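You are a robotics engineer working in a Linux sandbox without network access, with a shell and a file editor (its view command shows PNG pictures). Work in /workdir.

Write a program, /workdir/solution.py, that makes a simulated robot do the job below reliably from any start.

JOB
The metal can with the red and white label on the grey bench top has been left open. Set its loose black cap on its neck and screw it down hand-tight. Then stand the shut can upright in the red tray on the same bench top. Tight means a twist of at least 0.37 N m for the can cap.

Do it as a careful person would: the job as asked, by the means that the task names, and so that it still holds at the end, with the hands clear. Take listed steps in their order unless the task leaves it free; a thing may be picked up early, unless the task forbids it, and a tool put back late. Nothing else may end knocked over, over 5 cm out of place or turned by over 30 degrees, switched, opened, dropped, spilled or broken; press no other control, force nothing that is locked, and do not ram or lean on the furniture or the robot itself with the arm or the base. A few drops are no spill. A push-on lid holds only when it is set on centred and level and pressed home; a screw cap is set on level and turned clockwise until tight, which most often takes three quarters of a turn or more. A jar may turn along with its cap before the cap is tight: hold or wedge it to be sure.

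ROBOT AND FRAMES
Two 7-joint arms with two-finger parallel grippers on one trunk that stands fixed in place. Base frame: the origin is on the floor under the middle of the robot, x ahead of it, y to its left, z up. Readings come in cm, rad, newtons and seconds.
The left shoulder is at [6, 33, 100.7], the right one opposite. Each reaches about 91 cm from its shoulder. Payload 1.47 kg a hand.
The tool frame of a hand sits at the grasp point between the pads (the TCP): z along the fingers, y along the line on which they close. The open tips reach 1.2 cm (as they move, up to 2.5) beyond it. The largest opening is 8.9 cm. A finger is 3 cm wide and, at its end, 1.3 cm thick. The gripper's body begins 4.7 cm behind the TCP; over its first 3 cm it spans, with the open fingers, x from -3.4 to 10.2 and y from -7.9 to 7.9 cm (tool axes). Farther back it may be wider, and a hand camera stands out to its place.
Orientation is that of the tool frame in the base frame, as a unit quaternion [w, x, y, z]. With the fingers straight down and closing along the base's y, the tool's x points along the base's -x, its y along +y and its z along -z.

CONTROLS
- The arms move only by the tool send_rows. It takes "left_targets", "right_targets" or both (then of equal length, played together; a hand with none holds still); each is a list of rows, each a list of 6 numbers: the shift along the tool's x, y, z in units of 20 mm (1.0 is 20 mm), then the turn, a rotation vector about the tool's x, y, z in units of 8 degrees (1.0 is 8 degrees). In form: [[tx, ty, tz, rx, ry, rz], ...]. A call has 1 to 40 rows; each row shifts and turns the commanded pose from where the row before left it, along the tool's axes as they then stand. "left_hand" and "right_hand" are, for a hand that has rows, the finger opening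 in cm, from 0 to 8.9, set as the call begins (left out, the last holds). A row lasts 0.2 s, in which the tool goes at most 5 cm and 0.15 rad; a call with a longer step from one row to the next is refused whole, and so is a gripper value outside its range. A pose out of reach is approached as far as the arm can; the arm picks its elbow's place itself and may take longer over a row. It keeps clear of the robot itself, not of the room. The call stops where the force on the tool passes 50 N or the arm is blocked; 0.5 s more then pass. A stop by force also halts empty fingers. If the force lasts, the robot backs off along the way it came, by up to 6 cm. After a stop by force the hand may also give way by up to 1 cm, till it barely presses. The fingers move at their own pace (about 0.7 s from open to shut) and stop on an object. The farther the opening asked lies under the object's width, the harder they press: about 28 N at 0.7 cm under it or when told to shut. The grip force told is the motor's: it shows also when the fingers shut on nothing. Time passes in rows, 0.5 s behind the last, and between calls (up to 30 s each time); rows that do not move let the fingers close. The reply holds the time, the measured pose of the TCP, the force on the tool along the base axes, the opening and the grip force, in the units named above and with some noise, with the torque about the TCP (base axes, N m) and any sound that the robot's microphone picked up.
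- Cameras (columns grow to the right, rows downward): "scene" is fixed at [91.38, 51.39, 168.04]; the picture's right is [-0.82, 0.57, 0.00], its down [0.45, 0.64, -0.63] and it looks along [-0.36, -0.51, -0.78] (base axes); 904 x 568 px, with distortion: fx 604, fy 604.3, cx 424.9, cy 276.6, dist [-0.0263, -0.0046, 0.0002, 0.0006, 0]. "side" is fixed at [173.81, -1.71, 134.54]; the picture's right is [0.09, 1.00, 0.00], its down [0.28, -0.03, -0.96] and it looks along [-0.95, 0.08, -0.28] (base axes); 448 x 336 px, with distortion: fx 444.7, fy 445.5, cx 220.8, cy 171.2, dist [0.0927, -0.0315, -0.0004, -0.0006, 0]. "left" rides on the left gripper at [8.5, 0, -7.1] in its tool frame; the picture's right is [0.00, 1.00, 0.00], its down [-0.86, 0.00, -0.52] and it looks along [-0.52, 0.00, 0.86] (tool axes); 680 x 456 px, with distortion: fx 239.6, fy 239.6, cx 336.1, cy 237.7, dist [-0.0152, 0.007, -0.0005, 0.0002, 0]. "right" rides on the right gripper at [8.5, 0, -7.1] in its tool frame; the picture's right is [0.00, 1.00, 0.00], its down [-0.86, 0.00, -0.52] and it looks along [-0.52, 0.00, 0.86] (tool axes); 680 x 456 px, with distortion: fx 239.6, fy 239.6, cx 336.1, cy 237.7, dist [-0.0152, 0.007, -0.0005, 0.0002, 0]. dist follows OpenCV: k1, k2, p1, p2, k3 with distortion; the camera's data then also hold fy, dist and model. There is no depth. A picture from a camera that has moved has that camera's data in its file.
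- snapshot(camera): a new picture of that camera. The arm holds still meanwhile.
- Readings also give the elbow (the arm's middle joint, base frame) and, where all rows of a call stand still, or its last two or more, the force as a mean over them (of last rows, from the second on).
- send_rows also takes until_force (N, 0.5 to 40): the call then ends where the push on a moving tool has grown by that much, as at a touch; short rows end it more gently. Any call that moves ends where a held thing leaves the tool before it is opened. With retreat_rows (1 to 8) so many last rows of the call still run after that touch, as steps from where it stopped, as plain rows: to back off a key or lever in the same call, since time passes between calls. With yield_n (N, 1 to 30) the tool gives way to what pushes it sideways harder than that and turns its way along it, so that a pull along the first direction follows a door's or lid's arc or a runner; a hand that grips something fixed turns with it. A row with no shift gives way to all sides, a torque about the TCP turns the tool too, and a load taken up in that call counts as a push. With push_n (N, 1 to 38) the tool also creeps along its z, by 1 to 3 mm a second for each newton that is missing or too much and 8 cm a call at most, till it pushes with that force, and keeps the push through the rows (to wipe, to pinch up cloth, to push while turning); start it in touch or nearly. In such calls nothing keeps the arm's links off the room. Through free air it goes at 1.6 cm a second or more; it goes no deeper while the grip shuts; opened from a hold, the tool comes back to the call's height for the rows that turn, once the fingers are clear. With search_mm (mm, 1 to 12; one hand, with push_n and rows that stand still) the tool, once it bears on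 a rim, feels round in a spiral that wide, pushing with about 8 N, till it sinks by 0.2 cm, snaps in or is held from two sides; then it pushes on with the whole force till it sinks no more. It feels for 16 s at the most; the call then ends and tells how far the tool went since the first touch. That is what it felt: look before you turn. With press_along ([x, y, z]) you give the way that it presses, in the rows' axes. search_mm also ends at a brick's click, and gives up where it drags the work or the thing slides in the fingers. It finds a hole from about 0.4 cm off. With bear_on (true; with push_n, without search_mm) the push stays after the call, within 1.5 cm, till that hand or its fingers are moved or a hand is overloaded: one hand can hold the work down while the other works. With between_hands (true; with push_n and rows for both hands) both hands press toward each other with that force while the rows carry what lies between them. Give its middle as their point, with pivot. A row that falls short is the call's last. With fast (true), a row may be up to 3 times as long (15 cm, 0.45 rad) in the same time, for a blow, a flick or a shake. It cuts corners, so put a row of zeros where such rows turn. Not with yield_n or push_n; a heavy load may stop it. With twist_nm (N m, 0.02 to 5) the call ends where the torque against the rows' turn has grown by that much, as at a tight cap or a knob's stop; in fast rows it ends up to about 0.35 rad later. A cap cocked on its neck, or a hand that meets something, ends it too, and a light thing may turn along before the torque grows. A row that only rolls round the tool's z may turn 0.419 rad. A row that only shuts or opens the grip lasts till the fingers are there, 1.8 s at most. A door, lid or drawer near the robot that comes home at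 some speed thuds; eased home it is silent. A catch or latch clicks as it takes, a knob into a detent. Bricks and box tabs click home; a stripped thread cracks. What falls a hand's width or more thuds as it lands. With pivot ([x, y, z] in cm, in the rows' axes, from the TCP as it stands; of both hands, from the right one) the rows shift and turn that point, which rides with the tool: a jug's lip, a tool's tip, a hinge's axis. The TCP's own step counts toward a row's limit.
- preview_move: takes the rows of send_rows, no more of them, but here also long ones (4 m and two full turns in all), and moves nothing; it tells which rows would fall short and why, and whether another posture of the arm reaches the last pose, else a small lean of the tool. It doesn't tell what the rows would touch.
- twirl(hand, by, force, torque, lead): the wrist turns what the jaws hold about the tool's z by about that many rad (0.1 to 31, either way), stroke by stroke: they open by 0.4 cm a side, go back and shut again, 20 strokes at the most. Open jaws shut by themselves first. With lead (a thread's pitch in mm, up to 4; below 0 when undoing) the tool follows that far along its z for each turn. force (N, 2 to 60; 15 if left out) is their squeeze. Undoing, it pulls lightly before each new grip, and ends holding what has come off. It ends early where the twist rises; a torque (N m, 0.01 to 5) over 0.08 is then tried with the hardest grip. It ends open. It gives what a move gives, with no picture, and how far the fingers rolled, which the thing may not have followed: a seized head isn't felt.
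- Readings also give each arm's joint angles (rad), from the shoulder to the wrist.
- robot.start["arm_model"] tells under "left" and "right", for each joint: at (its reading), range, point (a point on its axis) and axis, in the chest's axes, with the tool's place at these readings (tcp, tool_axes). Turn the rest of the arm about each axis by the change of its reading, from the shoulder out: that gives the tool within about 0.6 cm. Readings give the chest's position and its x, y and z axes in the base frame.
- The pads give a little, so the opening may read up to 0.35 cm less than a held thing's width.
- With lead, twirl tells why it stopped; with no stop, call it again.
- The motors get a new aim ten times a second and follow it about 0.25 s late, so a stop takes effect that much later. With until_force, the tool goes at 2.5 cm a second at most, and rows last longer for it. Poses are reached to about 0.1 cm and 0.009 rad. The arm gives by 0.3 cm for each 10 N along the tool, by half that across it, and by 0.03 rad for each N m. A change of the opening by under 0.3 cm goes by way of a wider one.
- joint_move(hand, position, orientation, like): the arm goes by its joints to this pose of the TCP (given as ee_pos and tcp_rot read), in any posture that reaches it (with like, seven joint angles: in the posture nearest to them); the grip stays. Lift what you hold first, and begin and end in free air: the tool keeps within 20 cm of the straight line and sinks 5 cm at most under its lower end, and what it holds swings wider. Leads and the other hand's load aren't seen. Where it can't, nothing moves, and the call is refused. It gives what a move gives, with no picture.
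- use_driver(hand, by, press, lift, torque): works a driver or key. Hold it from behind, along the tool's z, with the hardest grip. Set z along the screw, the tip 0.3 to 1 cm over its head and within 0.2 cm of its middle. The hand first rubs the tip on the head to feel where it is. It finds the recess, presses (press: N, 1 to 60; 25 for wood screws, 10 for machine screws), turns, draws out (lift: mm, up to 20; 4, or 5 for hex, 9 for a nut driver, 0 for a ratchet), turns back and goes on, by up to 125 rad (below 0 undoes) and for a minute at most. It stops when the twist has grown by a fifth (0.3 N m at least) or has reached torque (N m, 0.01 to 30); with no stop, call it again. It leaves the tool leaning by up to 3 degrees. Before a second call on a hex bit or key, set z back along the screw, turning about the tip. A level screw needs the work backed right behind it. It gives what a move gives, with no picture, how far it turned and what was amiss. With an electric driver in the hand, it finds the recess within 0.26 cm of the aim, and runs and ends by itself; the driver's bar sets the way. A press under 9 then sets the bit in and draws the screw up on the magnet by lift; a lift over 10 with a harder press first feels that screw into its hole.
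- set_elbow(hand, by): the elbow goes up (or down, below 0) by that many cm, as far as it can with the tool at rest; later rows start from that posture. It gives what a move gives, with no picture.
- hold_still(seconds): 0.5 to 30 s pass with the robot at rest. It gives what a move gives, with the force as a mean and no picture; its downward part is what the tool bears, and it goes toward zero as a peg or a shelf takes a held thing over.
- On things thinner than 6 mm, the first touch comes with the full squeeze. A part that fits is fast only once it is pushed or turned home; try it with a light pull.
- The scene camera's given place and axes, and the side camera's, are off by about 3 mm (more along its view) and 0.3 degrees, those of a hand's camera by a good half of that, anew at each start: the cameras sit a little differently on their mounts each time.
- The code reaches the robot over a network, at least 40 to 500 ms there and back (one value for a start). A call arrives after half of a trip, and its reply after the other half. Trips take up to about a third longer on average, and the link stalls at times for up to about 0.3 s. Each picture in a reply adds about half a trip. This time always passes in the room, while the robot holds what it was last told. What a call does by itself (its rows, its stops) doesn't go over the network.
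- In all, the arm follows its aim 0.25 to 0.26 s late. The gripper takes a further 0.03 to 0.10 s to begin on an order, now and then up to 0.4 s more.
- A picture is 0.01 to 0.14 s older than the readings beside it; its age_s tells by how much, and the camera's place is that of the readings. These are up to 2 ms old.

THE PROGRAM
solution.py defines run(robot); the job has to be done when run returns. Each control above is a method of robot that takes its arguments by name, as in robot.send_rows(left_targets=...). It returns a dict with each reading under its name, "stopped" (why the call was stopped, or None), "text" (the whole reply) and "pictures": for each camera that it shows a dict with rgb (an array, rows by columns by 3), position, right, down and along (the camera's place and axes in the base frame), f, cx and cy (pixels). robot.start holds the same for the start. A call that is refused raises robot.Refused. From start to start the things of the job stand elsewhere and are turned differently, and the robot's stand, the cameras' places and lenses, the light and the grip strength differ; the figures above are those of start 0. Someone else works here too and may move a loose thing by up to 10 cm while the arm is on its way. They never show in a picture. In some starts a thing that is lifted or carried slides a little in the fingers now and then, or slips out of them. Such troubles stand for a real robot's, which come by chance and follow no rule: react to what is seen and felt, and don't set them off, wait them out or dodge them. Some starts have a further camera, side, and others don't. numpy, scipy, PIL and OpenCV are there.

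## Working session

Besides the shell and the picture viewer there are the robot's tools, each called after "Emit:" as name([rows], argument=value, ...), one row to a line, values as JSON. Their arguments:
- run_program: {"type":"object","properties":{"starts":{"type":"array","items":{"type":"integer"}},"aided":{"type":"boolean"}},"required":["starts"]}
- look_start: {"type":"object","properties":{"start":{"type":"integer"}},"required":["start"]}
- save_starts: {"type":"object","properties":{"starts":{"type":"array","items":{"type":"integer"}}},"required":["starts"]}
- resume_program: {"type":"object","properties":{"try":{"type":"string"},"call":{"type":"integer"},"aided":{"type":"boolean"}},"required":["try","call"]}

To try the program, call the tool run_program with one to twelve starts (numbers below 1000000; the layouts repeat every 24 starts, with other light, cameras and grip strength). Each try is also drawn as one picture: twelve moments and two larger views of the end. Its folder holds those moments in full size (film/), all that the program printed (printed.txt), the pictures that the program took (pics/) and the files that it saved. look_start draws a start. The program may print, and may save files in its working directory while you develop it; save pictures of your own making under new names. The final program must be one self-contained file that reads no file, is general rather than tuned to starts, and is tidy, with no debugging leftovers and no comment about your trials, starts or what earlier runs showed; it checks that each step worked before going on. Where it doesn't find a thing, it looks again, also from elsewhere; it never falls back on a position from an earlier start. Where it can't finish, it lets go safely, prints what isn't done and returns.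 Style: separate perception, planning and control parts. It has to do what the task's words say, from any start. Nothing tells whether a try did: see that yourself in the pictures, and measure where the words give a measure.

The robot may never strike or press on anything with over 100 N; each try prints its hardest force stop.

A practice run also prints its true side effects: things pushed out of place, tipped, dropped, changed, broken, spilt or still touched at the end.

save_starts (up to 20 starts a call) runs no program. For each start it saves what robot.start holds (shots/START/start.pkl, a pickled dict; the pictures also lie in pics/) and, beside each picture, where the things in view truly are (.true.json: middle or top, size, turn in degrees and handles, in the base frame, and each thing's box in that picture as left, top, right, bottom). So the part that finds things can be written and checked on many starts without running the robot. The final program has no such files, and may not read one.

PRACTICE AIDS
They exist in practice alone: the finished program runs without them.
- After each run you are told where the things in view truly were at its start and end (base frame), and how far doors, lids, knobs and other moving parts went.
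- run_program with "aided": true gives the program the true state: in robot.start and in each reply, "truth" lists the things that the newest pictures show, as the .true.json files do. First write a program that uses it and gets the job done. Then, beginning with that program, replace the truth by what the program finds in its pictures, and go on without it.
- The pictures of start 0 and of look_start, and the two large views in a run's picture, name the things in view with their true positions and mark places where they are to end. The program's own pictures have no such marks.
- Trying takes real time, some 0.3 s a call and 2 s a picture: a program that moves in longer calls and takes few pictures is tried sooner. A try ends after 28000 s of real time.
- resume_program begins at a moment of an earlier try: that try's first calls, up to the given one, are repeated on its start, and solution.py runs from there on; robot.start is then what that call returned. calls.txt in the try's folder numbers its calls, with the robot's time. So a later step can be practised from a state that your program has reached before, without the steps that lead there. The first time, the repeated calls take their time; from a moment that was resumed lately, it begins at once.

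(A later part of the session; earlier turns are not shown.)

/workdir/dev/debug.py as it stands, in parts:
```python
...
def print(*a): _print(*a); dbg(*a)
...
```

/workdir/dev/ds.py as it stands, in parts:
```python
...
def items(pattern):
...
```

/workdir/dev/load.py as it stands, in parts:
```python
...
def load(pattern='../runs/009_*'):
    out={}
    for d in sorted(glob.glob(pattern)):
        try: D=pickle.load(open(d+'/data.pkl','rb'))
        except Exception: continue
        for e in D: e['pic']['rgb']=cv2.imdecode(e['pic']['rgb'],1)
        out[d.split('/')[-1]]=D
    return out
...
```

```bash
cd /workdir/dev; cat p4_control.py
```

```text
# -------------------------------------------------------------------------------------- control

class Setback(Exception):
    """A step has not gone as planned."""


def required(found, trouble):
    if found is None:
        raise Setback(trouble)
    return found


class Hand:
    """One arm with its gripper and its camera."""

    STILL = [0.0] * 6
    MOST_SLIDE = 3.5   # by which a held thing may have sunk in the fingers

    def __init__(self, robot, readings, side, reach):
        self.robot, self.readings, self.side, self.reach = robot, readings, side, reach
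        self.mount = camera_mount(robot.start["pictures"][side], self.position, self.rotation)
        self.taken_at = None   # the pose in which it took what it holds
        self.highest = 0.0     # how high it has carried that

    def reading(self, name):
        return np.array(self.readings[f"{self.side}_{name}"])

    @property
    def position(self):
        return self.reading("ee_pos")

    @property
    def rotation(self):
        return Rotation.from_quat(np.roll(self.reading("tcp_rot"), -1)).as_matrix()

    @property
    def pose(self):
        _, across, fingers = self.rotation.T
        forward = self.reach.heading_to(self.position)
        heading = forward + (heading_of(across) + 270 - forward) % 360 - 180
        return Pose(self.position, heading, np.degrees(np.arctan2(fingers @ unit(heading), -fingers[2])))

    @property
    def width(self):
        return float(self.reading("width"))

    def look(self):
        picture = self.robot.snapshot(camera=self.side)["pictures"][self.side]
        place, axes = self.mount
        return View(picture, self.position + self.rotation @ place, axes @ self.rotation.T)

    def call(self, control, **arguments):
        """Runs one of the robot's controls; returns why it stopped early, or None."""
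        reply = getattr(self.robot, control)(**arguments)
        self.readings.update(reply)
        return reply["stopped"]

    def send(self, rows, opening=None, **options):
        if opening is not None:
            options[f"{self.side}_hand"] = opening
        for first in range(0, len(rows), 40):
            stopped = self.call("send_rows", **{f"{self.side}_targets": rows[first:first + 40]}, **options)
            if stopped:
                return stopped
        return None

    def rows(self, way, step):
        """The rows that lead straight from pose to pose, at most step cm each."""
        rows, frame = [], self.rotation
        for start, goal in zip((self.pose, *way), way):
            angles = [(pose.heading, pose.lean) for pose in (start, goal)]
            count = 1 + int(max(np.linalg.norm(goal.position - start.position) / step,
                                np.linalg.norm(np.subtract(*angles)) / max(6.5, step)))
            shift = (goal.position - start.position) / count
            for heading, lean in np.linspace(*angles, count + 1)[1:]:
                turn = Rotation.from_matrix(frame.T @ hand_rotation(heading, lean))
                rows.append([*(shift @ frame / 2), *(turn.as_rotvec(degrees=True) / 8)])
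                frame = hand_rotation(heading, lean)
        return np.array(rows).tolist()

    def swing_to(self, pose, elbow=0.0):
        """Goes to a pose by its joints: the elbow up and swung by that many rad, the wrist not wound."""
        outward = np.radians(self.reach.heading_to(pose.position)) * (1 if self.side == "right" else -1)
        quaternion = np.roll(Rotation.from_matrix(hand_rotation(pose.heading, pose.lean)).as_quat(), 1)
        self.call("joint_move", hand=self.side, position=pose.position.tolist(),
                  orientation=quaternion.tolist(), like=[outward + elbow, 0.5, -elbow, 1.5, 0.0, 0.5, 0.0])

    def line_up(self, start, *way):
        """Swings to start, in free air, into a posture from which the arm can follow the whole way."""
        for elbow in (0.0, -0.9, 0.9):
            self.swing_to(start, elbow)
            preview = self.robot.preview_move(**{f"{self.side}_targets": self.rows(way, step=25)})
            if "every row is in reach" in preview["text"]:
                return
        raise Setback(f"the {self.side} arm cannot follow the planned way")

    def move(self, *way, step=3.0, **options):
        """Goes straight from pose to pose; returns why it stopped early, or None."""
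        return self.send(self.rows(way, step), **options)

    def go(self, *way, within=0.4, **options):
        """Goes along the poses and makes sure that it is at the last, still holding what it held."""
        goal = way[-1]
        if self.taken_at:
            self.highest = max(self.highest, *(pose.position[2] for pose in way))
        for poses in [way] + 4 * [[goal]]:
            stopped = self.move(*poses, **options)
            self.check_hold()
            miss = np.linalg.norm(goal.position - self.position)
            if stopped or miss < within or miss > 3:
                break
        if miss > within + 0.3:
            raise Setback(f"the {self.side} hand did not get through: {stopped or 'out of reach'}")

    def check_hold(self):
        if self.taken_at and self.width < 1.0:
            raise Setback(f"the {self.side} hand lost what it held")

    def touch_down(self, depth):
        """Sinks gently by at most that depth; tells if it met something."""
        return self.move(self.pose.shifted(up=-depth), step=0.3, until_force=3) is not None

    def take(self, widths, thing):
        """Shuts the fingers and makes sure that they hold something of about that width."""
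        self.send([self.STILL] * 4, opening=0.0)
        if not widths[0] < self.width < widths[1]:
            raise Setback(f"the {self.side} hand missed the {thing}")
        self.taken_at, self.highest = self.pose, self.position[2]

    def let_go(self):
        self.taken_at = None
        self.send([self.STILL] * 3, opening=OPEN if self.width > HALF_OPEN - 1 else HALF_OPEN)

    def put_down(self, pose, slack):
        """Lowers what it holds and lets go if it comes to stand within slack of the hand's pose."""
        self.move(pose.shifted(up=-slack), step=0.5, until_force=3)
        self.check_hold()
        if not -slack + 0.1 < self.position[2] - pose.position[2] < self.MOST_SLIDE:
            raise Setback("it did not come to stand where it should")
        self.let_go()

    def put_back(self):
        """Returns what it still holds to where it took it, and lets go."""
        if self.taken_at and self.width > 1.0 and self.highest > self.taken_at.position[2]:
            above = [pose.shifted(up=self.highest - pose.position[2]) for pose in (self.pose, self.taken_at)]
            self.move(above[0], step=1.0)
            self.move(above[1], step=2.0)
            self.move(self.taken_at.shifted(up=-0.5), step=0.5, until_force=3)
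        if self.taken_at or self.width < HALF_OPEN - 1:
            self.let_go()


class Job:
    """The steps of the job, and the choice of the next one."""

    MOST_ROUNDS, MOST_REPEATS = 16, 3
    FREE_AIR = 30.0   # over the bench: from this height on, an arm may swing by its joints
    VIEWPOINTS = [{"right": Pose(np.array([54.0, -20.0, 116.0]), 15, 42),
                   "left": Pose(np.array([54.0, 24.0, 116.0]), -10, 42)},
                  {"right": Pose(np.array([66.0, -32.0, 116.0]), 10, 35),
                   "left": Pose(np.array([66.0, 12.0, 116.0]), -10, 35)},
                  {"right": Pose(np.array([72.0, -8.0, 116.0]), 15, 40),
                   "left": Pose(np.array([66.0, 36.0, 116.0]), 0, 35)}]
    RESTS = {"right": Pose(np.array([50.0, -48.0, 118.0]), 25, 45),
             "left": Pose(np.array([50.0, 48.0, 118.0]), -25, 45)}
    CAP_WIDTHS, BODY_WIDTHS = (3.8, 4.5), (7.2, 8.3)
    SEAT_HEADING, SEATED_HEIGHT = 75.0, 15.9   # the hand's heading; the height of the cap's foot

    def __init__(self, robot):
        self.robot = robot
        self.planner = Planner(robot.start)
        readings = dict(robot.start)
        self.hands = {side: Hand(robot, readings, side, self.planner.reach[side])
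                      for side in ("right", "left")}
        self.left, self.right = self.hands["left"], self.hands["right"]
        self.bench = self.edge = None
        self.tight = False

    def run(self):
        setbacks = []
        self.clear_hands()
        for _ in range(self.MOST_ROUNDS):
            try:
                scene = self.survey()
                if self.tight and scene.cap is None and in_tray(scene.tray, scene.can):
                    print("Done: the can is shut tight and stands in the tray.")
                    return
                self.next_step(scene)
                setbacks.clear()
            except (Setback, self.robot.Refused) as setback:
                print(f"Setback: {setback}")
                setbacks.append(str(setback))
            self.clear_hands()
            if setbacks and setbacks.count(setbacks[-1]) == self.MOST_REPEATS:
                break
        print("Not done: " + ("" if self.tight else "the cap is not screwed tight, and ")
              + "the can does not stand shut in the tray.")

    def next_step(self, scene):
        if self.tight and scene.cap is None:
            self.move_can(scene, required(self.planner.next_place_for_shut_can(scene),
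                                          "there is no way into the tray"))
        elif self.planner.work_room(scene, scene.can, scene.cap):
            self.shut_can(scene)
        else:
            self.make_room(scene)

    def clear_hands(self):
        """Both hands let go, draw back along their fingers and go to rest, each on its own side."""
        for side, hand in self.hands.items():
            try:
                hand.put_back()
                if self.bench is not None and hand.position[2] < self.bench + self.FREE_AIR - 1:
                    hand.move(hand.pose.shifted(back=8), step=1.5)
                    hand.move(hand.pose.shifted(up=max(self.bench + 25 - hand.position[2], 0)))
                    hand.move(self.RESTS[side], opening=OPEN)
                hand.swing_to(self.RESTS[side])
            except self.robot.Refused as refusal:
                print(f"The {side} hand could not go to rest: {refusal}")

    def line_up(self, side, *way):
        """Brings a hand over the first pose of its way, the other one at rest unless it is holding."""
        hand, other = (self.left, self.right) if side == "left" else (self.right, self.left)
        if not other.taken_at:
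            other.go(self.RESTS[other.side])
        hand.line_up(self.planner.raised(side, way[0], self.bench + self.FREE_AIR), *way)
        return hand

    # ---- looking

    def survey(self):
        """Finds all things, from further viewpoints if the first don't show them."""
        views = []
        for viewpoints in self.VIEWPOINTS:
            for side, hand in self.hands.items():
                hand.go(viewpoints[side])
            views += [hand.look() for hand in self.hands.values()]
            if self.bench is None:
                self.bench = find_bench_height(views)
                if self.bench is None:
                    continue
                first_views = [View(picture) for picture in self.robot.start["pictures"].values()]
                self.edge = find_front_edge(views + first_views, self.bench)
            scene = read_scene(views, self.bench, self.edge)
            if scene is not None:
                return scene
        raise Setback("could not find the can, its cap or the tray")

    @staticmethod
    def confirm(view, looks, place, thing):
        """Where the view shows a thing, provided that it is still about at that place."""
        found = find_thing([view], looks, place[2], near=place)
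        if found is None or apart(found, place) > 1.2:
            raise Setback(f"the {thing} is no longer where it was")
        return found

    # ---- moving things

    def make_room(self, scene):
        """Moves the can or the cap so that both hands can work on the can."""
        planner = self.planner
        place = planner.work_place(scene, scene.cap)
        if place is None and scene.cap is not None:
            place = required(planner.work_place(scene, None), "there is no room to work in")
            for parking in planner.parking_places(scene, place):
                grasp = planner.shifting_cap_grasp(scene, parking)
                if grasp is not None:
                    self.move_cap(scene, grasp, parking)
                    return
            place = planner.free_place_for_can(scene)
        self.move_can(scene, required(place, "there is no room to work in"))

    def take_can(self, grasp, scene, *onward):
        """Takes hold of the can's body from the side and leaves it standing; returns its place."""
        back, can = self.planner.CAN_APPROACH, scene.can
        lookouts = [(back + 4, 0.3 * grasp.lean - 13), (back, 0)]
        hand = self.line_up(grasp.side, *(grasp.pose(can, *at) for at in lookouts), grasp.pose(can), *onward)
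        for at in lookouts:
            hand.go(grasp.pose(can, *at), opening=OPEN)
            view = hand.look()
            can = required(refine_can_from_side(view, can, shut=scene.cap is None),
                           "the can is no longer where it was")
        if tray_has_moved(view, scene.tray):
            raise Setback("the tray is no longer where it was")
        hand.go(grasp.pose(can, back=7), within=0.15)
        hand.go(grasp.pose(can), within=0.2, step=1.0, until_force=4)
        hand.take(self.BODY_WIDTHS, "can")
        return can

    def move_can(self, scene, goal):
        grasp = required(self.planner.carry_grasp(scene, goal), "the can cannot be grasped")
        hand, lift = self.hands[grasp.side], self.planner.carry_height(scene, goal)
        over_goal = grasp.pose(goal, up=lift)
        can = self.take_can(grasp, scene, grasp.pose(scene.can, up=lift), over_goal, grasp.pose(goal))
        lifted = grasp.pose(can, up=lift)
        hand.go(lifted, lifted, over_goal, over_goal, step=2.5 if lift > TRAY_HEIGHT else 1.5)
        hand.put_down(grasp.pose(goal), slack=0.8)

    def take_cap(self, grasp, cap, above):
        """Picks the cap up, coming from the pose above; returns where it lay."""
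        hand = self.hands[grasp.side]
        hand.go(above, opening=HALF_OPEN)
        cap = self.confirm(hand.look(), LOOSE_CAP, cap, "cap")
        hand.go(grasp.pose(cap, back=5), step=2.0)
        cap = self.confirm(hand.look(), LOOSE_CAP, cap, "cap")
        hand.go(grasp.pose(cap, back=0.3), within=0.15, step=0.5, until_force=3)
        if not hand.touch_down(1.5):
            raise Setback("the fingers did not reach the bench")
        hand.go(hand.pose.shifted(up=0.4), within=0.15)
        hand.take(self.CAP_WIDTHS, "cap")
        return cap

    def move_cap(self, scene, grasp, goal):
        above = grasp.pose(scene.cap, back=self.planner.CAP_CARRY_HEIGHT)
        hand = self.line_up(grasp.side, above, grasp.pose(scene.cap), grasp.pose(goal))
        cap = self.take_cap(grasp, scene.cap, above)
        there = replace(hand.pose, position=hand.position + goal - cap)
        hand.go(hand.pose.shifted(up=CLEARANCE), step=0.5)
        hand.go(there.shifted(up=CLEARANCE), step=1.5)
        hand.put_down(there, slack=0.6)

    # ---- shutting the can

    def shut_can(self, scene):
        self.tight = False
        hold = self.planner.hold_grasp(scene, scene.can, scene.cap)
        can = self.take_can(hold, scene)
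        if scene.cap is None:
            can = self.look_down_on(can, SHUT_CAN)
        else:
            blocks = tray_blocks(scene.tray) + can_blocks(can) + holding_hand_blocks(can, hold.heading)
            grasp = required(self.planner.upright_cap_grasp(scene.cap, blocks), "no room round the cap")
            above = Pose(self.planner.overhead(scene.cap), grasp.heading)
            can = self.look_down_on(can, OPEN_CAN, above, grasp.pose(scene.cap), above,
                                    grasp.pose(can, up=CAN_HEIGHT))
            cap = self.take_cap(grasp, scene.cap, above)
            overhang = cap - self.right.position
            overhang -= (overhang @ self.right.rotation[:, 1]) * self.right.rotation[:, 1]
            on_rim = Pose(can + CAN_HEIGHT * UP - overhang, grasp.heading)
            self.right.go(above, on_rim.shifted(up=1.5), step=3.5)
            self.seat_cap(can, on_rim, overhang)
        self.screw_cap(can)
        self.tight = True

    def look_down_on(self, can, looks, *onward):
        """The can's place, as the upright right hand sees it with its camera straight above."""
        beside = can - self.right.mount[0][0] * unit(self.SEAT_HEADING)
        lookout = Pose(self.planner.overhead(beside), self.SEAT_HEADING)
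        hand = self.line_up("right", lookout, *onward, Pose(can + CAN_HEIGHT * UP, self.SEAT_HEADING))
        hand.go(lookout, within=0.25, step=2.0)
        return self.confirm(hand.look(), looks, can, "can")

    def seat_cap(self, can, on_rim, overhang):
        """Lowers the held cap till it sits over the neck; overhang leads from the TCP to its foot."""
        hand = self.right
        for _ in range(2):
            hand.move(on_rim.shifted(up=-1.2), step=0.5, until_force=3)
            hand.send([hand.STILL] * 5, push_n=8, search_mm=5)
            if hand.width < self.CAP_WIDTHS[0]:
                raise Setback("the right hand lost what it held")
            expected = hand.position + overhang
            height = cap_foot_height(hand.look(), expected) or expected[2]
            if height - can[2] < self.SEATED_HEIGHT + 0.45:
                hand.let_go()
                return
            hand.go(replace(hand.pose, position=hand.position * [1, 1, 0] + (on_rim.position[2] + 1.5) * UP),
                    step=0.5)
            if height - expected[2] > 0.5:
                break
            hand.go(on_rim.shifted(up=1.5), within=0.12, step=0.5)
        raise Setback("the cap did not go over the neck")

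    def screw_cap(self, can):
        """Runs the seated cap down its thread, then tightens it while the twist is measured."""
        hand = self.right
        grip = can + (self.SEATED_HEIGHT - 0.1 + TIP_REACH) * UP
        hand.go(Pose(grip, self.SEAT_HEADING), within=0.15, step=0.5)
        if not any(hand.call("twirl", hand="right", by=2 * np.pi, force=20, torque=0.3, lead=4)
                   for _ in range(3)):
            raise Setback("the cap turns without getting tight")
        hand.go(Pose(grip - 0.25 * UP, self.SEAT_HEADING), within=0.15, opening=HALF_OPEN)
        hand.take(self.CAP_WIDTHS, "cap")
        twist = 0.0
        for _ in range(20):
            hand.send([[0, 0, 0, 0, 0, 3 / 8]] + [hand.STILL] * 3)
            twist = max(twist, hand.reading("torque")[2])
            if twist > AIMED_TORQUE:
                break
        hand.let_go()
        if twist < TIGHT_TORQUE + 0.1:
            raise Setback(f"the twist rose to only {twist:.2f} N m")
        print(f"The cap is tightened to {twist:.2f} N m.")


def run(robot):
    Job(robot).run()
```

```bash
cd /workdir/dev; cat debug.py; cat brief.sh; cat dl.py ds.py; cat ../runs/022_start21/printed.txt | head -50; ls ../runs/022_start21
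```

```text
# ---- development wrapper
import pickle, time, traceback
np.set_printoptions(precision=2, suppress=True, linewidth=200)
_LOG = []
_OUT = open('log.txt', 'w'); _print = print
def dbg(*a): _print(*a, file=_OUT, flush=True)
def print(*a): _print(*a); dbg(*a)
class _Spy:
    def __init__(s, robot):
        s.r = robot; s.start = robot.start; s.Refused = robot.Refused; s.known = {}; s.n = 0; s.last = dict(robot.start); s.said = {}
        s.note(robot.start)
    def note(s, rep):
        for t in rep.get('truth', []) or []:
            if 'can' in t['name'] or 'red parts' in t['name']:
                s.known[t['name']] = t
                key = (t['centre'], t.get('tilt'), t.get('yaw'))
                old = s.said.get(t['name'])
                if old is None or np.abs(np.subtract(old[0], key[0])).max() > 0.15 or abs((old[1] or 0) - (key[1] or 0)) > 1 or abs(((old[2] or 0) - (key[2] or 0) + 180) % 360 - 180) > 2:
                    s.said[t['name']] = key; dbg('        TRUE', t['name'][-8:], *key)
    def __getattr__(s, name):
        def f(**kw):
            s.n += 1
            rep = getattr(s.r, name)(**kw)
            if name == 'snapshot':
                p = dict(rep['pictures'][kw['camera']]); p['rgb'] = cv2.imencode('.png', p['rgb'])[1]
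                dbg(f'  #{s.n} snap', kw['camera']); s.note(rep)
                _LOG.append(dict(n=s.n, cam=kw['camera'], pic=p, truth=dict(s.known), read={k: v for k, v in s.last.items() if k.startswith(('left_', 'right_'))}))
                return rep
            if name == 'preview_move':
                s.n -= 1; dbg('      preview', rep['text'][:300].replace('\n', ' ')); return rep
            s.last = rep
            h = kw.get('hand') or ('left' if 'left_targets' in kw else 'right')
            opts = {k: v for k, v in kw.items() if not k.endswith('targets') and k not in ('hand', 'position', 'orientation', 'like')}
            extra = [l for l in rep['text'].split('\n') if 'sound' in l.lower() or 'heard' in l.lower() or name == 'twirl' and not l.startswith(('left_', 'right_', 'chest', 't:'))]
            dbg(f"  #{s.n} [{rep['t']:.0f}] {h[0]} {name[:5]} {len(kw.get(h + '_targets', []))} {opts or ''} p={np.array(rep[h + '_ee_pos'])} F={np.array(rep[h + '_wrist_force']).round(0)} Tz={rep[h + '_torque'][2]} w={rep[h + '_width']} q={np.array(rep[h + '_joint angles']).round(1) if name == 'joint_move' else round(rep[h + '_joint angles'][6], 1)} {str(rep['stopped'] or '')[:90]} {extra or ''}")
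            s.note(rep)
            return rep
        return f
def _traced(name):
    g = globals()[name]
    def f(*a, **k):
        t0 = time.process_time(); out = g(*a, **k)
        dbg(f'      {name} ->', out, f'({time.process_time() - t0:.1f}s)')
        return out
    globals()[name] = f
for _n in ('read_scene', 'find_bench_height', 'cap_foot_height', 'refine_can_from_side', 'find_thing', 'find_tray', 'tray_has_moved'): _traced(_n)
def _step(name):
    g = getattr(Job, name)
    def f(*a, **k):
        dbg('==', name); return g(*a, **k)
    setattr(Job, name, f)
for _n in [n for n in ('survey', 'move_can', 'move_cap', 'stand_in_tray', 'take_can', 'take_cap', 'seat_cap', 'screw_cap', 'clear_hands', 'right_can', 'turn_cap_over') if hasattr(Job, n)]: _step(_n)
_run = run
def run(robot):
    try:
        (globals().get('experiment') or _run)(_Spy(robot))
    finally:
        pickle.dump(dict(log=_LOG, start={k: v for k, v in robot.start.items() if k != 'truth'}), open('data.pkl', 'wb'))
#!/bin/sh
for d in /workdir/runs/$1*; do echo "--- $(basename $d)"; grep -h "^Setback\|^Done\|^Not done\|tightened\|^== move\|^== seat\|^== stand\|^== right\|^== turn\|search_mm\|Error\|Traceback" $d/log.txt | cut -c1-150 | sed 's/^  #[0-9]* \[[0-9]*\] r send_ 5//' | tr '\n' '|' ; echo; done
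import pickle,glob,cv2,numpy as np,json,sys
exec(open('/workdir/dev/p0_head.py').read()+open('/workdir/dev/p1_see.py').read()+open('/workdir/dev/p2_find.py').read()+open('/workdir/dev/p3_plan.py').read())
np.set_printoptions(precision=2,suppress=True,linewidth=150)
def Rof(read,h):
    return Rotation.from_quat(np.roll(read[h+'_tcp_rot'],-1)).as_matrix()
class Run:
    def __init__(s,name):
        D=pickle.load(open(glob.glob(f'/workdir/runs/{name}')[0]+'/data.pkl','rb')); s.start=D['start']; s.log={e['n']:e for e in D['log']}
        s.mount={h:camera_mount(s.start['pictures'][h],np.array(s.start[h+'_ee_pos']),Rof(s.start,h)) for h in ('left','right')}
    def view(s,n):
        e=s.log[n]; p=dict(e['pic']); p['rgb']=cv2.imdecode(p['rgb'],1); h=e['cam']
        if h not in s.mount: return View(p)
        R=Rof(e['read'],h); m=s.mount[h]
        return View(p,np.array(e['read'][h+'_ee_pos'])+R@m[0],m[1]@R.T)
    def tcp(s,n): e=s.log[n]; return np.array(e['read'][e['cam']+'_ee_pos'])
    def true(s,n,name):
        for k,t in s.log[n]['truth'].items():
            if name in k: return t
def draw(view,outlines,box=None,scale=3,reach=3):
    im=cv2.resize(view.rgb[...,::-1],None,fx=scale,fy=scale,interpolation=cv2.INTER_CUBIC)
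    for o in outlines:
        px=view.project(o.points); e,_,f=find_edge_points(view,o,reach)
        for a,b,ok in zip(px,e,f):
            cv2.circle(im,tuple(((a+.5)*scale).astype(int)),1,(0,255,0),-1)
            if ok: cv2.circle(im,tuple(((b+.5)*scale).astype(int)),1,(0,0,255),-1)
    if box is not None:
        c=view.project(box[0]); r=box[1]
        im=cv2.getRectSubPix(im,(2*r*scale,2*r*scale),tuple(map(float,(c+.5)*scale)))
    return im
"""data set of logged pictures with truth"""
from dl import *
import os,re
def items(pattern):
    out=[]
    for d in sorted(glob.glob('/workdir/runs/'+pattern)):
        name=os.path.basename(d)
        try: r=Run(name)
        except Exception as e: continue
        for n,e in r.log.items():
            can=r.true(n,'cement'); cap=r.true(n,'cap')
            if can is None or e['cam'] not in ('left','right'): continue
            c=np.array(can['centre']); state='open'
            if cap is not None and apart(cap['centre'],c)<2.5 and cap['centre'][2]-c[2]>7:
                state='shut' if cap['tilt']<5 and cap['centre'][2]-c[2]<8.15 else 'seated' if cap['tilt']<5 and cap['centre'][2]-c[2]<8.5 else 'perched'
            if can['tilt']>5: state='down'
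            R=Rof(e['read'],e['cam']); lean=np.degrees(np.arccos(np.clip(-R[2,2],-1,1)))
            out.append(dict(run=r,name=name,n=n,can=c-8.4*UP,cap=cap,state=state,tcp=r.tcp(n),lean=lean,width=e['read'][e['cam']+'_width'],cam=e['cam'],tray=r.true(n,'red')))
    return out
The cap is tightened to 0.68 N m.
Setback: the right hand did not get through: out of reach
Setback: the right hand did not get through: out of reach
Setback: the right hand did not get through: out of reach
Not done: the can does not stand shut in the tray.
calls.txt
data.pkl
film
film.png
log.txt
pics
printed.txt
solution.py
```

```bash
cd /workdir/runs; grep -n "==" 022_start21/log.txt | tail -30; awk '/tightened/{f=1} f' 022_start21/log.txt | cut -c1-260 | head -120
```

```text
3:== clear_hands
6:== survey
19:== move_can
20:== take_can
42:== clear_hands
48:== survey
65:== take_can
86:== take_cap
100:== seat_cap
111:== screw_cap
123:== clear_hands
133:== survey
142:== move_can
143:== take_can
165:== clear_hands
171:== survey
188:== move_can
189:== take_can
208:== clear_hands
214:== survey
231:== move_can
232:== take_can
257:== clear_hands
271:== survey
288:== move_can
289:== take_can
312:== clear_hands
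The cap is tightened to 0.68 N m.
== clear_hands
  #71 [176] r send_ 6  p=[ 65.71  -7.06 105.84] F=[ 1. -0. -0.] Tz=-0.01 w=6.16 q=-0.8  
  #72 [177] r send_ 1  p=[ 65.76  -7.07 105.85] F=[ 1.  0. -1.] Tz=0.0 w=6.16 q=-0.8  
  #73 [181] r send_ 16 {'right_hand': 8.9} p=[ 50.27 -47.9  118.17] F=[ 0.  0. -0.] Tz=0.01 w=8.91 q=-1.1  
  #74 [182] r joint 0  p=[ 50.03 -47.96 117.99] F=[-0. -0.  0.] Tz=-0.01 w=8.91 q=[ 0.2 -0.5 -0.6  2.1  0.4  1.  -1. ]  
  #75 [184] l send_ 3 {'left_hand': 8.9} p=[65.67 -7.04 87.03] F=[0. 1. 0.] Tz=0.0 w=8.86 q=1.0  
  #76 [186] l send_ 6  p=[58.46 -3.61 88.09] F=[-0. -0. -1.] Tz=0.02 w=8.86 q=1.0  
  #77 [188] l send_ 6  p=[ 58.48  -3.63 105.33] F=[0. 0. 1.] Tz=-0.03 w=8.86 q=1.0  
  #78 [192] l send_ 18 {'left_hand': 8.9} p=[ 50.    47.81 117.93] F=[-0. -1. -0.] Tz=0.0 w=8.86 q=2.0  
  #79 [196] l joint 0  p=[ 49.99  48.05 117.98] F=[0. 0. 1.] Tz=0.0 w=8.86 q=[ 0.2 -0.5 -0.6  2.1  0.4  0.9 -1. ]  
== survey
  #80 [198] r send_ 10  p=[ 54.18 -20.07 116.11] F=[-1. -1. -1.] Tz=0.02 w=8.91 q=-0.1  
  #81 [201] l send_ 9  p=[ 53.79  24.01 116.05] F=[ 0. -1. -0.] Tz=-0.02 w=8.86 q=-0.1  
  #82 snap right
  #83 snap left
      find_tray -> Tray(centre=array([70.74, 18.91, 79.92]), heading=np.float64(69.22575403805418)) (0.3s)
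      find_thing -> None (0.9s)
      find_thing -> [65.78 -6.94 80.08] (0.8s)
      read_scene -> Scene(bench=np.float64(80.07813550241414), edge=59.75, tray=Tray(centre=array([70.74, 18.91, 79.92]), heading=np.float64(69.22575403805418)), can=array([65.78, -6.94, 80.08]), cap=None) (1.9s)
== move_can
== take_can
  #84 [207] l send_ 9  p=[ 50.09  48.12 117.91] F=[-0.  0.  0.] Tz=0.01 w=8.86 q=-1.0  
  #85 [209] r joint 0  p=[ 55.18 -12.49 110.06] F=[-0. -1. -0.] Tz=0.03 w=8.91 q=[ 0.2 -0.3  0.2  2.4  0.7  0.1 -0.7]  
      preview every row is in reach
  #86 [210] r send_ 3 {'right_hand': 8.9} p=[ 55.13 -12.56 101.9 ] F=[-0. -0. -0.] Tz=-0.01 w=8.91 q=-1.9  
  #87 snap right
      refine_can_from_side -> [65.77 -6.98 80.07] (0.0s)
  #88 [212] r send_ 3 {'right_hand': 8.9} p=[ 57.97 -11.25  95.81] F=[ 0. -0. -0.] Tz=-0.01 w=8.91 q=-2.6  
  #89 snap right
      refine_can_from_side -> [65.76 -7.06 80.06] (0.0s)
      tray_has_moved -> False (0.0s)
  #90 [214] r send_ 1  p=[ 60.14 -10.09  94.18] F=[ 0. -0.  1.] Tz=0.02 w=8.91 q=-2.6  
  #91 [217] r send_ 7 {'until_force': 4} p=[65.1  -7.24 90.51] F=[ 0.  0. -0.] Tz=-0.02 w=8.91 q=-2.5  
  #92 [218] r send_ 1 {'until_force': 4} p=[65.21 -7.27 90.3 ] F=[ 0.  0. -0.] Tz=-0.01 w=8.91 q=-2.6  
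  #93 [220] r send_ 4 {'right_hand': 0.0} p=[65.23 -7.29 90.32] F=[-0.  1.  1.] Tz=0.0 w=7.92 q=-2.6  
  #94 [222] r send_ 8  p=[66.65 -0.85 91.33] F=[-0.  1. -1.] Tz=-0.02 w=7.92 q=-2.4  
        TRUE ment can [67.2, -0.6, 89.4] 0 33.0
        TRUE can cap [67.2, -0.5, 97.4] 0 6.0
  #95 [223] r send_ 5 {'until_force': 3} p=[66.82 -1.14 90.34] F=[-0.  0.  0.] Tz=0.02 w=7.92 q=-2.4 stopped in row 5 (right hand): the force on the tool changed by as much as was asked; the  
        TRUE ment can [67.4, -0.9, 88.4] 0 32.0
        TRUE can cap [67.4, -0.8, 96.4] 0 5.0
  #96 [225] r send_ 3 {'right_hand': 8.9} p=[66.83 -1.14 90.34] F=[-0.  1.  0.] Tz=-0.01 w=8.86 q=-2.4  
== clear_hands
  #97 [226] r send_ 6  p=[60.93 -4.15 94.72] F=[-0.  0.  0.] Tz=-0.02 w=8.86 q=-2.5  
  #98 [229] r send_ 4  p=[ 61.1   -4.01 105.05] F=[-1. -0. -0.] Tz=0.03 w=8.86 q=-2.4  
  #99 [232] r send_ 16 {'right_hand': 8.9} p=[ 50.06 -48.1  117.87] F=[-0. -0.  1.] Tz=0.0 w=8.86 q=-3.1  
  #100 [238] r joint 0  p=[ 50.02 -47.97 117.94] F=[-0.  0. -1.] Tz=-0.01 w=8.86 q=[ 0.2 -0.5 -0.6  2.1  0.4  1.  -1. ]  
  #101 [239] l joint 0  p=[ 50.02  48.01 118.02] F=[ 0.  0. -1.] Tz=0.02 w=8.86 q=[ 0.2 -0.5 -0.6  2.1  0.4  0.9 -1. ]  
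== survey
  #102 [242] r send_ 10  p=[ 53.85 -20.09 116.1 ] F=[-0.  0. -0.] Tz=0.02 w=8.86 q=-0.1  
  #103 [244] l send_ 9  p=[ 54.    24.1  115.94] F=[0. 1. 0.] Tz=0.02 w=8.86 q=-0.1  
  #104 snap right
  #105 snap left
      find_tray -> Tray(centre=array([70.67, 18.86, 80.01]), heading=np.float64(69.25732654454336)) (0.3s)
      find_thing -> None (1.0s)
      find_thing -> None (0.9s)
      read_scene -> None (2.2s)
  #106 [250] r send_ 6  p=[ 66.18 -31.9  115.86] F=[-0. -1.  1.] Tz=-0.02 w=8.86 q=-0.3  
  #107 [252] l send_ 6  p=[ 66.07  11.84 115.93] F=[-0. -0.  1.] Tz=0.0 w=8.86 q=0.3  
  #108 snap right
  #109 snap left
      find_tray -> Tray(centre=array([70.71, 18.84, 80.01]), heading=np.float64(69.25053379574577)) (0.3s)
      find_thing -> None (1.7s)
      find_thing -> [67.32 -0.89 80.08] (1.8s)
      read_scene -> Scene(bench=np.float64(80.07813550241414), edge=59.75, tray=Tray(centre=array([70.71, 18.84, 80.01]), heading=np.float64(69.25053379574577)), can=array([67.32, -0.89, 80.08]), cap=None) (3.8s)
== move_can
== take_can
  #110 [260] l send_ 14  p=[ 50.    48.27 118.17] F=[ 0. -0. -0.] Tz=-0.05 w=8.86 q=-1.1  
  #111 [262] r joint 0  p=[ 57.88  -8.44 110.09] F=[ 0. -0.  1.] Tz=-0.01 w=8.86 q=[ 1.  -0.2 -0.5  2.3  0.6  0.1 -0.8]  
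      preview every row is in reach
  #112 [263] r send_ 3 {'right_hand': 8.9} p=[ 57.92  -8.45 101.78] F=[-1. -0.  1.] Tz=0.04 w=8.86 q=-1.7  
  #113 snap right
      refine_can_from_side -> [67.36 -0.84 80.07] (0.0s)
  #114 [265] r send_ 3 {'right_hand': 8.9} p=[60.35 -6.14 95.84] F=[0. 0. 0.] Tz=-0.01 w=8.86 q=-2.4  
  #115 snap right
      refine_can_from_side -> [67.42 -0.94 80.06] (0.0s)
      tray_has_moved -> False (0.1s)
  #116 [267] r send_ 1  p=[62.35 -5.07 94.33] F=[-0.  0.  0.] Tz=0.01 w=8.86 q=-2.5  
  #117 [268] r send_ 1  p=[62.52 -4.84 94.38] F=[ 0.  0. -0.] Tz=-0.02 w=8.86 q=-2.5  
  #118 [270] r send_ 8 {'until_force': 4} p=[65.54 -2.9  91.98] F=[ 0.  1. -1.] Tz=0.04 w=8.86 q=-3.0  
  #119 [271] r send_ 3 {'until_force': 4} p=[66.18 -2.41 91.75] F=[ 0. -0. -0.] Tz=-0.05 w=8.86 q=-3.1  
  #120 [272] r send_ 3 {'until_force': 4} p=[66.37 -2.28 91.55] F=[-0.  0.  0.] Tz=0.0 w=8.86 q=-3.0  
  #121 [273] r send_ 2 {'until_force': 4} p=[66.53 -2.13 91.46] F=[-0. -0. -1.] Tz=-0.01 w=8.86 q=-3.1  
  #122 [274] r send_ 2 {'until_force': 4} p=[66.55 -2.05 91.34] F=[-0. -0. -0.] Tz=0.01 w=8.86 q=-3.1  
Setback: the right hand did not get through: out of reach
== clear_hands
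  #123 [276] r send_ 6  p=[61.6  -6.22 95.75] F=[ 0.  1. -0.] Tz=0.02 w=8.86 q=-2.8  
  #124 [279] r send_ 4  p=[ 61.56  -6.23 104.91] F=[-0.  1.  0.] Tz=-0.01 w=8.86 q=-2.6  
  #125 [282] r send_ 16 {'right_hand': 8.9} p=[ 49.73 -48.24 117.85] F=[1. 1. 0.] Tz=-0.01 w=8.86 q=-3.1  
  #126 [287] r joint 0  p=[ 49.99 -47.99 117.99] F=[-0.  2.  0.] Tz=0.0 w=8.86 q=[ 0.2 -0.5 -0.6  2.1  0.4  0.9 -1. ]  
  #127 [288] l joint 0  p=[ 49.98  47.99 117.97] F=[0. 1. 0.] Tz=-0.01 w=8.86 q=[ 0.2 -0.5 -0.6  2.1  0.4  1.  -1. ]  
== survey
  #128 [292] r send_ 10  p=[ 53.78 -19.91 115.96] F=[ 0. -0.  0.] Tz=0.0 w=8.86 q=-0.1  
  #129 [294] l send_ 9  p=[ 53.93  23.71 116.2 ] F=[ 1. -1.  0.] Tz=-0.01 w=8.86 q=-0.1  
  #130 snap right
  #131 snap left
      find_tray -> Tray(centre=array([70.61, 18.95, 80.01]), heading=np.float64(69.24706564873861)) (0.3s)
      find_thing -> None (0.8s)
      find_thing -> None (0.8s)
      read_scene -> None (1.9s)
  #132 [299] r send_ 6  p=[ 66.03 -32.26 115.96] F=[-0.  0.  1.] Tz=0.02 w=8.86 q=-0.3  
  #133 [301] l send_ 6  p=[ 65.93  12.14 115.74] F=[-0.  0. -0.] Tz=0.0 w=8.86 q=0.3  
  #134 snap right
  #135 snap left
      find_tray -> Tray(centre=array([70.68, 18.87, 79.98]), heading=np.float64(69.24604420985331)) (0.4s)
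      find_thing -> None (1.8s)
      find_thing -> [67.31 -0.88 80.08] (1.7s)
      read_scene -> Scene(bench=np.float64(80.07813550241414), edge=59.75, tray=Tray(centre=array([70.68, 18.87, 79.98]), heading=np.float64(69.24604420985331)), can=array([67.31, -0.88, 80.08]), cap=None) (3.9s)
== move_can
== take_can
  #136 [309] l send_ 14  p=[ 50.1   48.02 118.11] F=[ 0. -0.  0.] Tz=0.0 w=8.86 q=-1.1  
  #137 [311] r joint 0  p=[ 57.86  -8.35 110.11] F=[-0.  0. -1.] Tz=-0.02 w=8.86 q=[ 1.1 -0.2 -0.6  2.3  0.6  0.1 -0.8]  
      preview every row is in reach
  #138 [313] r send_ 3 {'right_hand': 8.9} p=[ 57.79  -8.58 101.95] F=[-1.  0.  0.] Tz=0.0 w=8.86 q=-1.5  
  #139 snap right
      refine_can_from_side -> [67.36 -0.92 80.07] (0.0s)
  #140 [314] r send_ 3 {'right_hand': 8.9} p=[60.84 -6.32 95.97] F=[ 1.  0. -1.] Tz=0.0 w=8.86 q=-1.5  
  #141 snap right
      refine_can_from_side -> [67.4  -0.87 80.06] (0.0s)
```

```bash
cd /workdir/runs; awk '/#141 snap/{f=1} f' 022_start21/log.txt | cut -c1-260 | head -80; cd ../dev; python3 -c "
import pickle,numpy as np
s=pickle.load(open('/workdir/runs/022_start21/data.pkl','rb'))['start']
for k,v in s['arm_model']['right'].items(): print(k,v)
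"
```

```text
  #141 snap right
      refine_can_from_side -> [67.4  -0.87 80.06] (0.0s)
      tray_has_moved -> False (0.0s)
  #142 [315] r send_ 1  p=[62.3  -4.81 94.39] F=[0. 1. 0.] Tz=-0.01 w=8.86 q=-1.5  
  #143 [316] r send_ 1  p=[62.41 -4.8  94.24] F=[-0.  0. -0.] Tz=0.0 w=8.86 q=-1.5  
  #144 [320] r send_ 7 {'until_force': 4} p=[66.77 -1.15 90.15] F=[-1.  0.  0.] Tz=-0.01 w=8.86 q=-1.6  
  #145 [320] r send_ 1 {'until_force': 4} p=[67.03 -1.23 90.26] F=[ 1. -0. -0.] Tz=0.0 w=8.86 q=-1.6  
  #146 [322] r send_ 4 {'right_hand': 0.0} p=[67.03 -1.22 90.28] F=[-0.  0.  1.] Tz=0.02 w=7.89 q=-1.6  
        TRUE can cap [67.4, -1.0, 96.4] 0 5.0
  #147 [326] r send_ 16  p=[ 70.26  16.97 101.16] F=[-1. -0. -0.] Tz=-0.01 w=7.89 q=0.7  
        TRUE ment can [70.6, 17.2, 99.3] 0 31.0
        TRUE can cap [70.6, 17.3, 107.2] 0 4.0
  #148 [327] r send_ 1  p=[ 70.19  17.04 101.1 ] F=[ 0. -1. -0.] Tz=-0.01 w=7.89 q=0.7  
  #149 [328] r send_ 1  p=[ 70.2   17.04 101.07] F=[-1. -1. -1.] Tz=0.02 w=7.89 q=0.7  
  #150 [329] r send_ 1  p=[ 70.29  17.   101.16] F=[-0. -0. -0.] Tz=0.01 w=7.89 q=0.7  
  #151 [330] r send_ 1  p=[ 70.29  17.   101.14] F=[-0.  1. -1.] Tz=0.05 w=7.89 q=0.7  
Setback: the right hand did not get through: out of reach
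== clear_hands
  #152 [330] r send_ 1  p=[ 70.27  17.03 101.23] F=[-1.  0. -1.] Tz=-0.01 w=7.89 q=0.7  
  #153 [334] r send_ 10  p=[ 67.14  -0.99 101.25] F=[ 1.  0. -1.] Tz=-0.01 w=7.89 q=0.7  
        TRUE ment can [67.5, -0.7, 99.4] 0 32.0
        TRUE can cap [67.5, -0.7, 107.3] 0 5.0
  #154 [339] r send_ 23 {'until_force': 3} p=[66.95 -1.22 90.28] F=[1. 0. 1.] Tz=0.0 w=7.89 q=0.8 stopped in row 23 (right hand): the force on the tool changed by as much as was asked; the 
        TRUE ment can [67.3, -0.9, 88.4] 0 32.0
        TRUE can cap [67.3, -0.9, 96.4] 0 5.0
  #155 [341] r send_ 3 {'right_hand': 8.9} p=[66.95 -1.22 90.28] F=[-0. -0.  1.] Tz=-0.04 w=8.86 q=0.8  
  #156 [342] r send_ 6  p=[61.91 -5.38 94.91] F=[-0. -0.  0.] Tz=0.0 w=8.86 q=0.8  
  #157 [344] r send_ 4  p=[ 62.12  -5.31 104.95] F=[ 0. -0.  0.] Tz=0.02 w=8.86 q=0.7  
  #158 [348] r send_ 16 {'right_hand': 8.9} p=[ 49.73 -47.98 118.04] F=[-0. -0.  1.] Tz=-0.07 w=8.86 q=-0.0  
  #159 [350] r joint 0  p=[ 50.06 -47.97 117.89] F=[1. 0. 0.] Tz=-0.02 w=8.86 q=[ 0.2 -0.5 -0.6  2.1  0.4  0.9 -1. ]  
  #160 [351] l joint 0  p=[ 50.01  47.99 117.92] F=[1. 2. 0.] Tz=0.01 w=8.86 q=[ 0.2 -0.5 -0.6  2.1  0.4  0.9 -1. ]  
== survey
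  #161 [354] r send_ 10  p=[ 54.07 -19.79 115.94] F=[ 0. -1. -0.] Tz=0.04 w=8.86 q=-0.1  
  #162 [356] l send_ 9  p=[ 53.78  24.13 116.  ] F=[ 0.  0. -0.] Tz=0.0 w=8.86 q=-0.1  
  #163 snap right
  #164 snap left
      find_tray -> Tray(centre=array([70.67, 18.88, 79.97]), heading=np.float64(69.26103559583831)) (0.3s)
      find_thing -> None (0.9s)
      find_thing -> None (0.8s)
      read_scene -> None (2.0s)
  #165 [360] r send_ 6  p=[ 66.18 -32.04 115.92] F=[ 0.  0. -0.] Tz=-0.02 w=8.86 q=-0.3  
  #166 [363] l send_ 6  p=[ 66.3   11.81 116.1 ] F=[-0.  0.  0.] Tz=-0.03 w=8.86 q=0.3  
  #167 snap right
  #168 snap left
      find_tray -> Tray(centre=array([70.68, 18.85, 79.99]), heading=np.float64(69.22054869021865)) (0.3s)
      find_thing -> None (1.9s)
      find_thing -> [67.31 -0.93 80.08] (1.8s)
      read_scene -> Scene(bench=np.float64(80.07813550241414), edge=59.75, tray=Tray(centre=array([70.68, 18.85, 79.99]), heading=np.float64(69.22054869021865)), can=array([67.31, -0.93, 80.08]), cap=None) (4.0s)
== move_can
== take_can
  #169 [372] l send_ 14  p=[ 50.04  48.29 118.02] F=[ 0. -0.  1.] Tz=0.02 w=8.86 q=-1.1  
  #170 [374] r joint 0  p=[ 57.97  -8.51 109.99] F=[0. 1. 1.] Tz=-0.03 w=8.86 q=[ 1.  -0.2 -0.6  2.3  0.6  0.1 -0.8]  
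      preview every row is in reach
  #171 [375] r send_ 3 {'right_hand': 8.9} p=[ 57.69  -8.62 101.89] F=[-1. -0. -0.] Tz=-0.03 w=8.86 q=-1.5  
  #172 snap right
      refine_can_from_side -> [67.32 -0.98 80.07] (0.0s)
  #173 [377] r send_ 3 {'right_hand': 8.9} p=[60.36 -6.28 96.13] F=[ 1. -0. -1.] Tz=0.02 w=8.86 q=-1.6  
  #174 snap right
      refine_can_from_side -> [67.38 -0.98 80.06] (0.0s)
      tray_has_moved -> False (0.1s)
  #175 [378] r send_ 2  p=[62.46 -4.9  94.23] F=[-1.  0. -1.] Tz=0.01 w=8.86 q=-1.6  
  #176 [382] r send_ 7 {'until_force': 4} p=[67.06 -1.41 90.07] F=[ 1. -0. -0.] Tz=0.02 w=8.86 q=-1.6  
  #177 [382] r send_ 1 {'until_force': 4} p=[66.9  -1.42 90.34] F=[ 1.  0. -0.] Tz=0.02 w=8.86 q=-1.6  
  #178 [384] r send_ 4 {'right_hand': 0.0} p=[66.88 -1.4  90.36] F=[0. 0. 1.] Tz=-0.03 w=7.86 q=-1.6  
  #179 [389] r send_ 16  p=[ 70.09  17.1  101.2 ] F=[ 0. -0. -1.] Tz=0.01 w=7.86 q=0.7  
        TRUE ment can [70.6, 17.5, 99.2] 0 31.0
        TRUE can cap [70.6, 17.5, 107.2] 0 4.0
  #180 [391] r send_ 1  p=[ 70.17  17.1  101.21] F=[-0. -0. -1.] Tz=0.02 w=7.86 q=0.7  
  #181 [392] r send_ 1  p=[ 70.1   17.14 101.2 ] F=[ 0.  1. -2.] Tz=0.01 w=7.86 q=0.7  
  #182 [392] r send_ 1  p=[ 70.1   17.14 101.19] F=[-0. -0. -0.] Tz=0.02 w=7.86 q=0.7  
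  #183 [393] r send_ 1  p=[ 70.1   17.14 101.19] F=[ 1.  0. -2.] Tz=0.02 w=7.86 q=0.7  
Setback: the right hand did not get through: out of reach
== clear_hands
  #184 [394] r send_ 1  p=[ 70.17  17.12 101.42] F=[-0.  1. -1.] Tz=0.0 w=7.86 q=0.7  
        TRUE ment can [70.7, 17.5, 99.4] 0 31.0
        TRUE can cap [70.6, 17.5, 107.4] 0 4.0
  #185 [397] r send_ 10  p=[ 66.8   -1.31 101.11] F=[ 1.  0. -1.] Tz=0.0 w=7.86 q=0.7  
        TRUE ment can [67.3, -0.9, 99.1] 1 31.0
        TRUE can cap [67.4, -1.0, 107.1] 1 4.0
  #186 [402] r send_ 23 {'until_force': 3} p=[66.95 -1.64 90.36] F=[1. 0. 1.] Tz=0.03 w=7.86 q=0.8 stopped in row 23 (right hand): the force on the tool changed by as much as was asked; the 
at [1.07757, -0.50562, -0.4009, 1.99002, -0.19042, 1.62211, -2.4288]
range [[-3.05433, 3.05433], [-2.02458, 2.05949], [-3.05433, 3.05433], [-0.05236, 3.15905], [-3.05433, 3.05433], [-1.65806, 3.10669], [-3.05433, 3.05433]]
point [[6.0, -33.0, 0.0], [6.0, -33.0, 0.0], [-0.72, -45.5, 25.63], [3.09, -42.75, 27.97], [29.63, -21.75, 37.33], [29.63, -21.75, 37.33], [35.38, -16.78, 27.63]]
axis [[0.0, 0.0, 1.0], [-0.8808, 0.4735, 0.0], [-0.2293, -0.4266, 0.8749], [-0.6493, 0.7367, 0.189], [0.7557, 0.6529, 0.0513], [-0.6538, 0.7567, -0.0001], [0.0001, 0.0, -1.0]]
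slides [False, False, False, False, False, False, False]
tcp [35.38, -16.78, 12.65]
tool_axes [[-1.0, 0.0002, -0.0001], [0.0002, 1.0, 0.0], [0.0001, 0.0, -1.0]]
```

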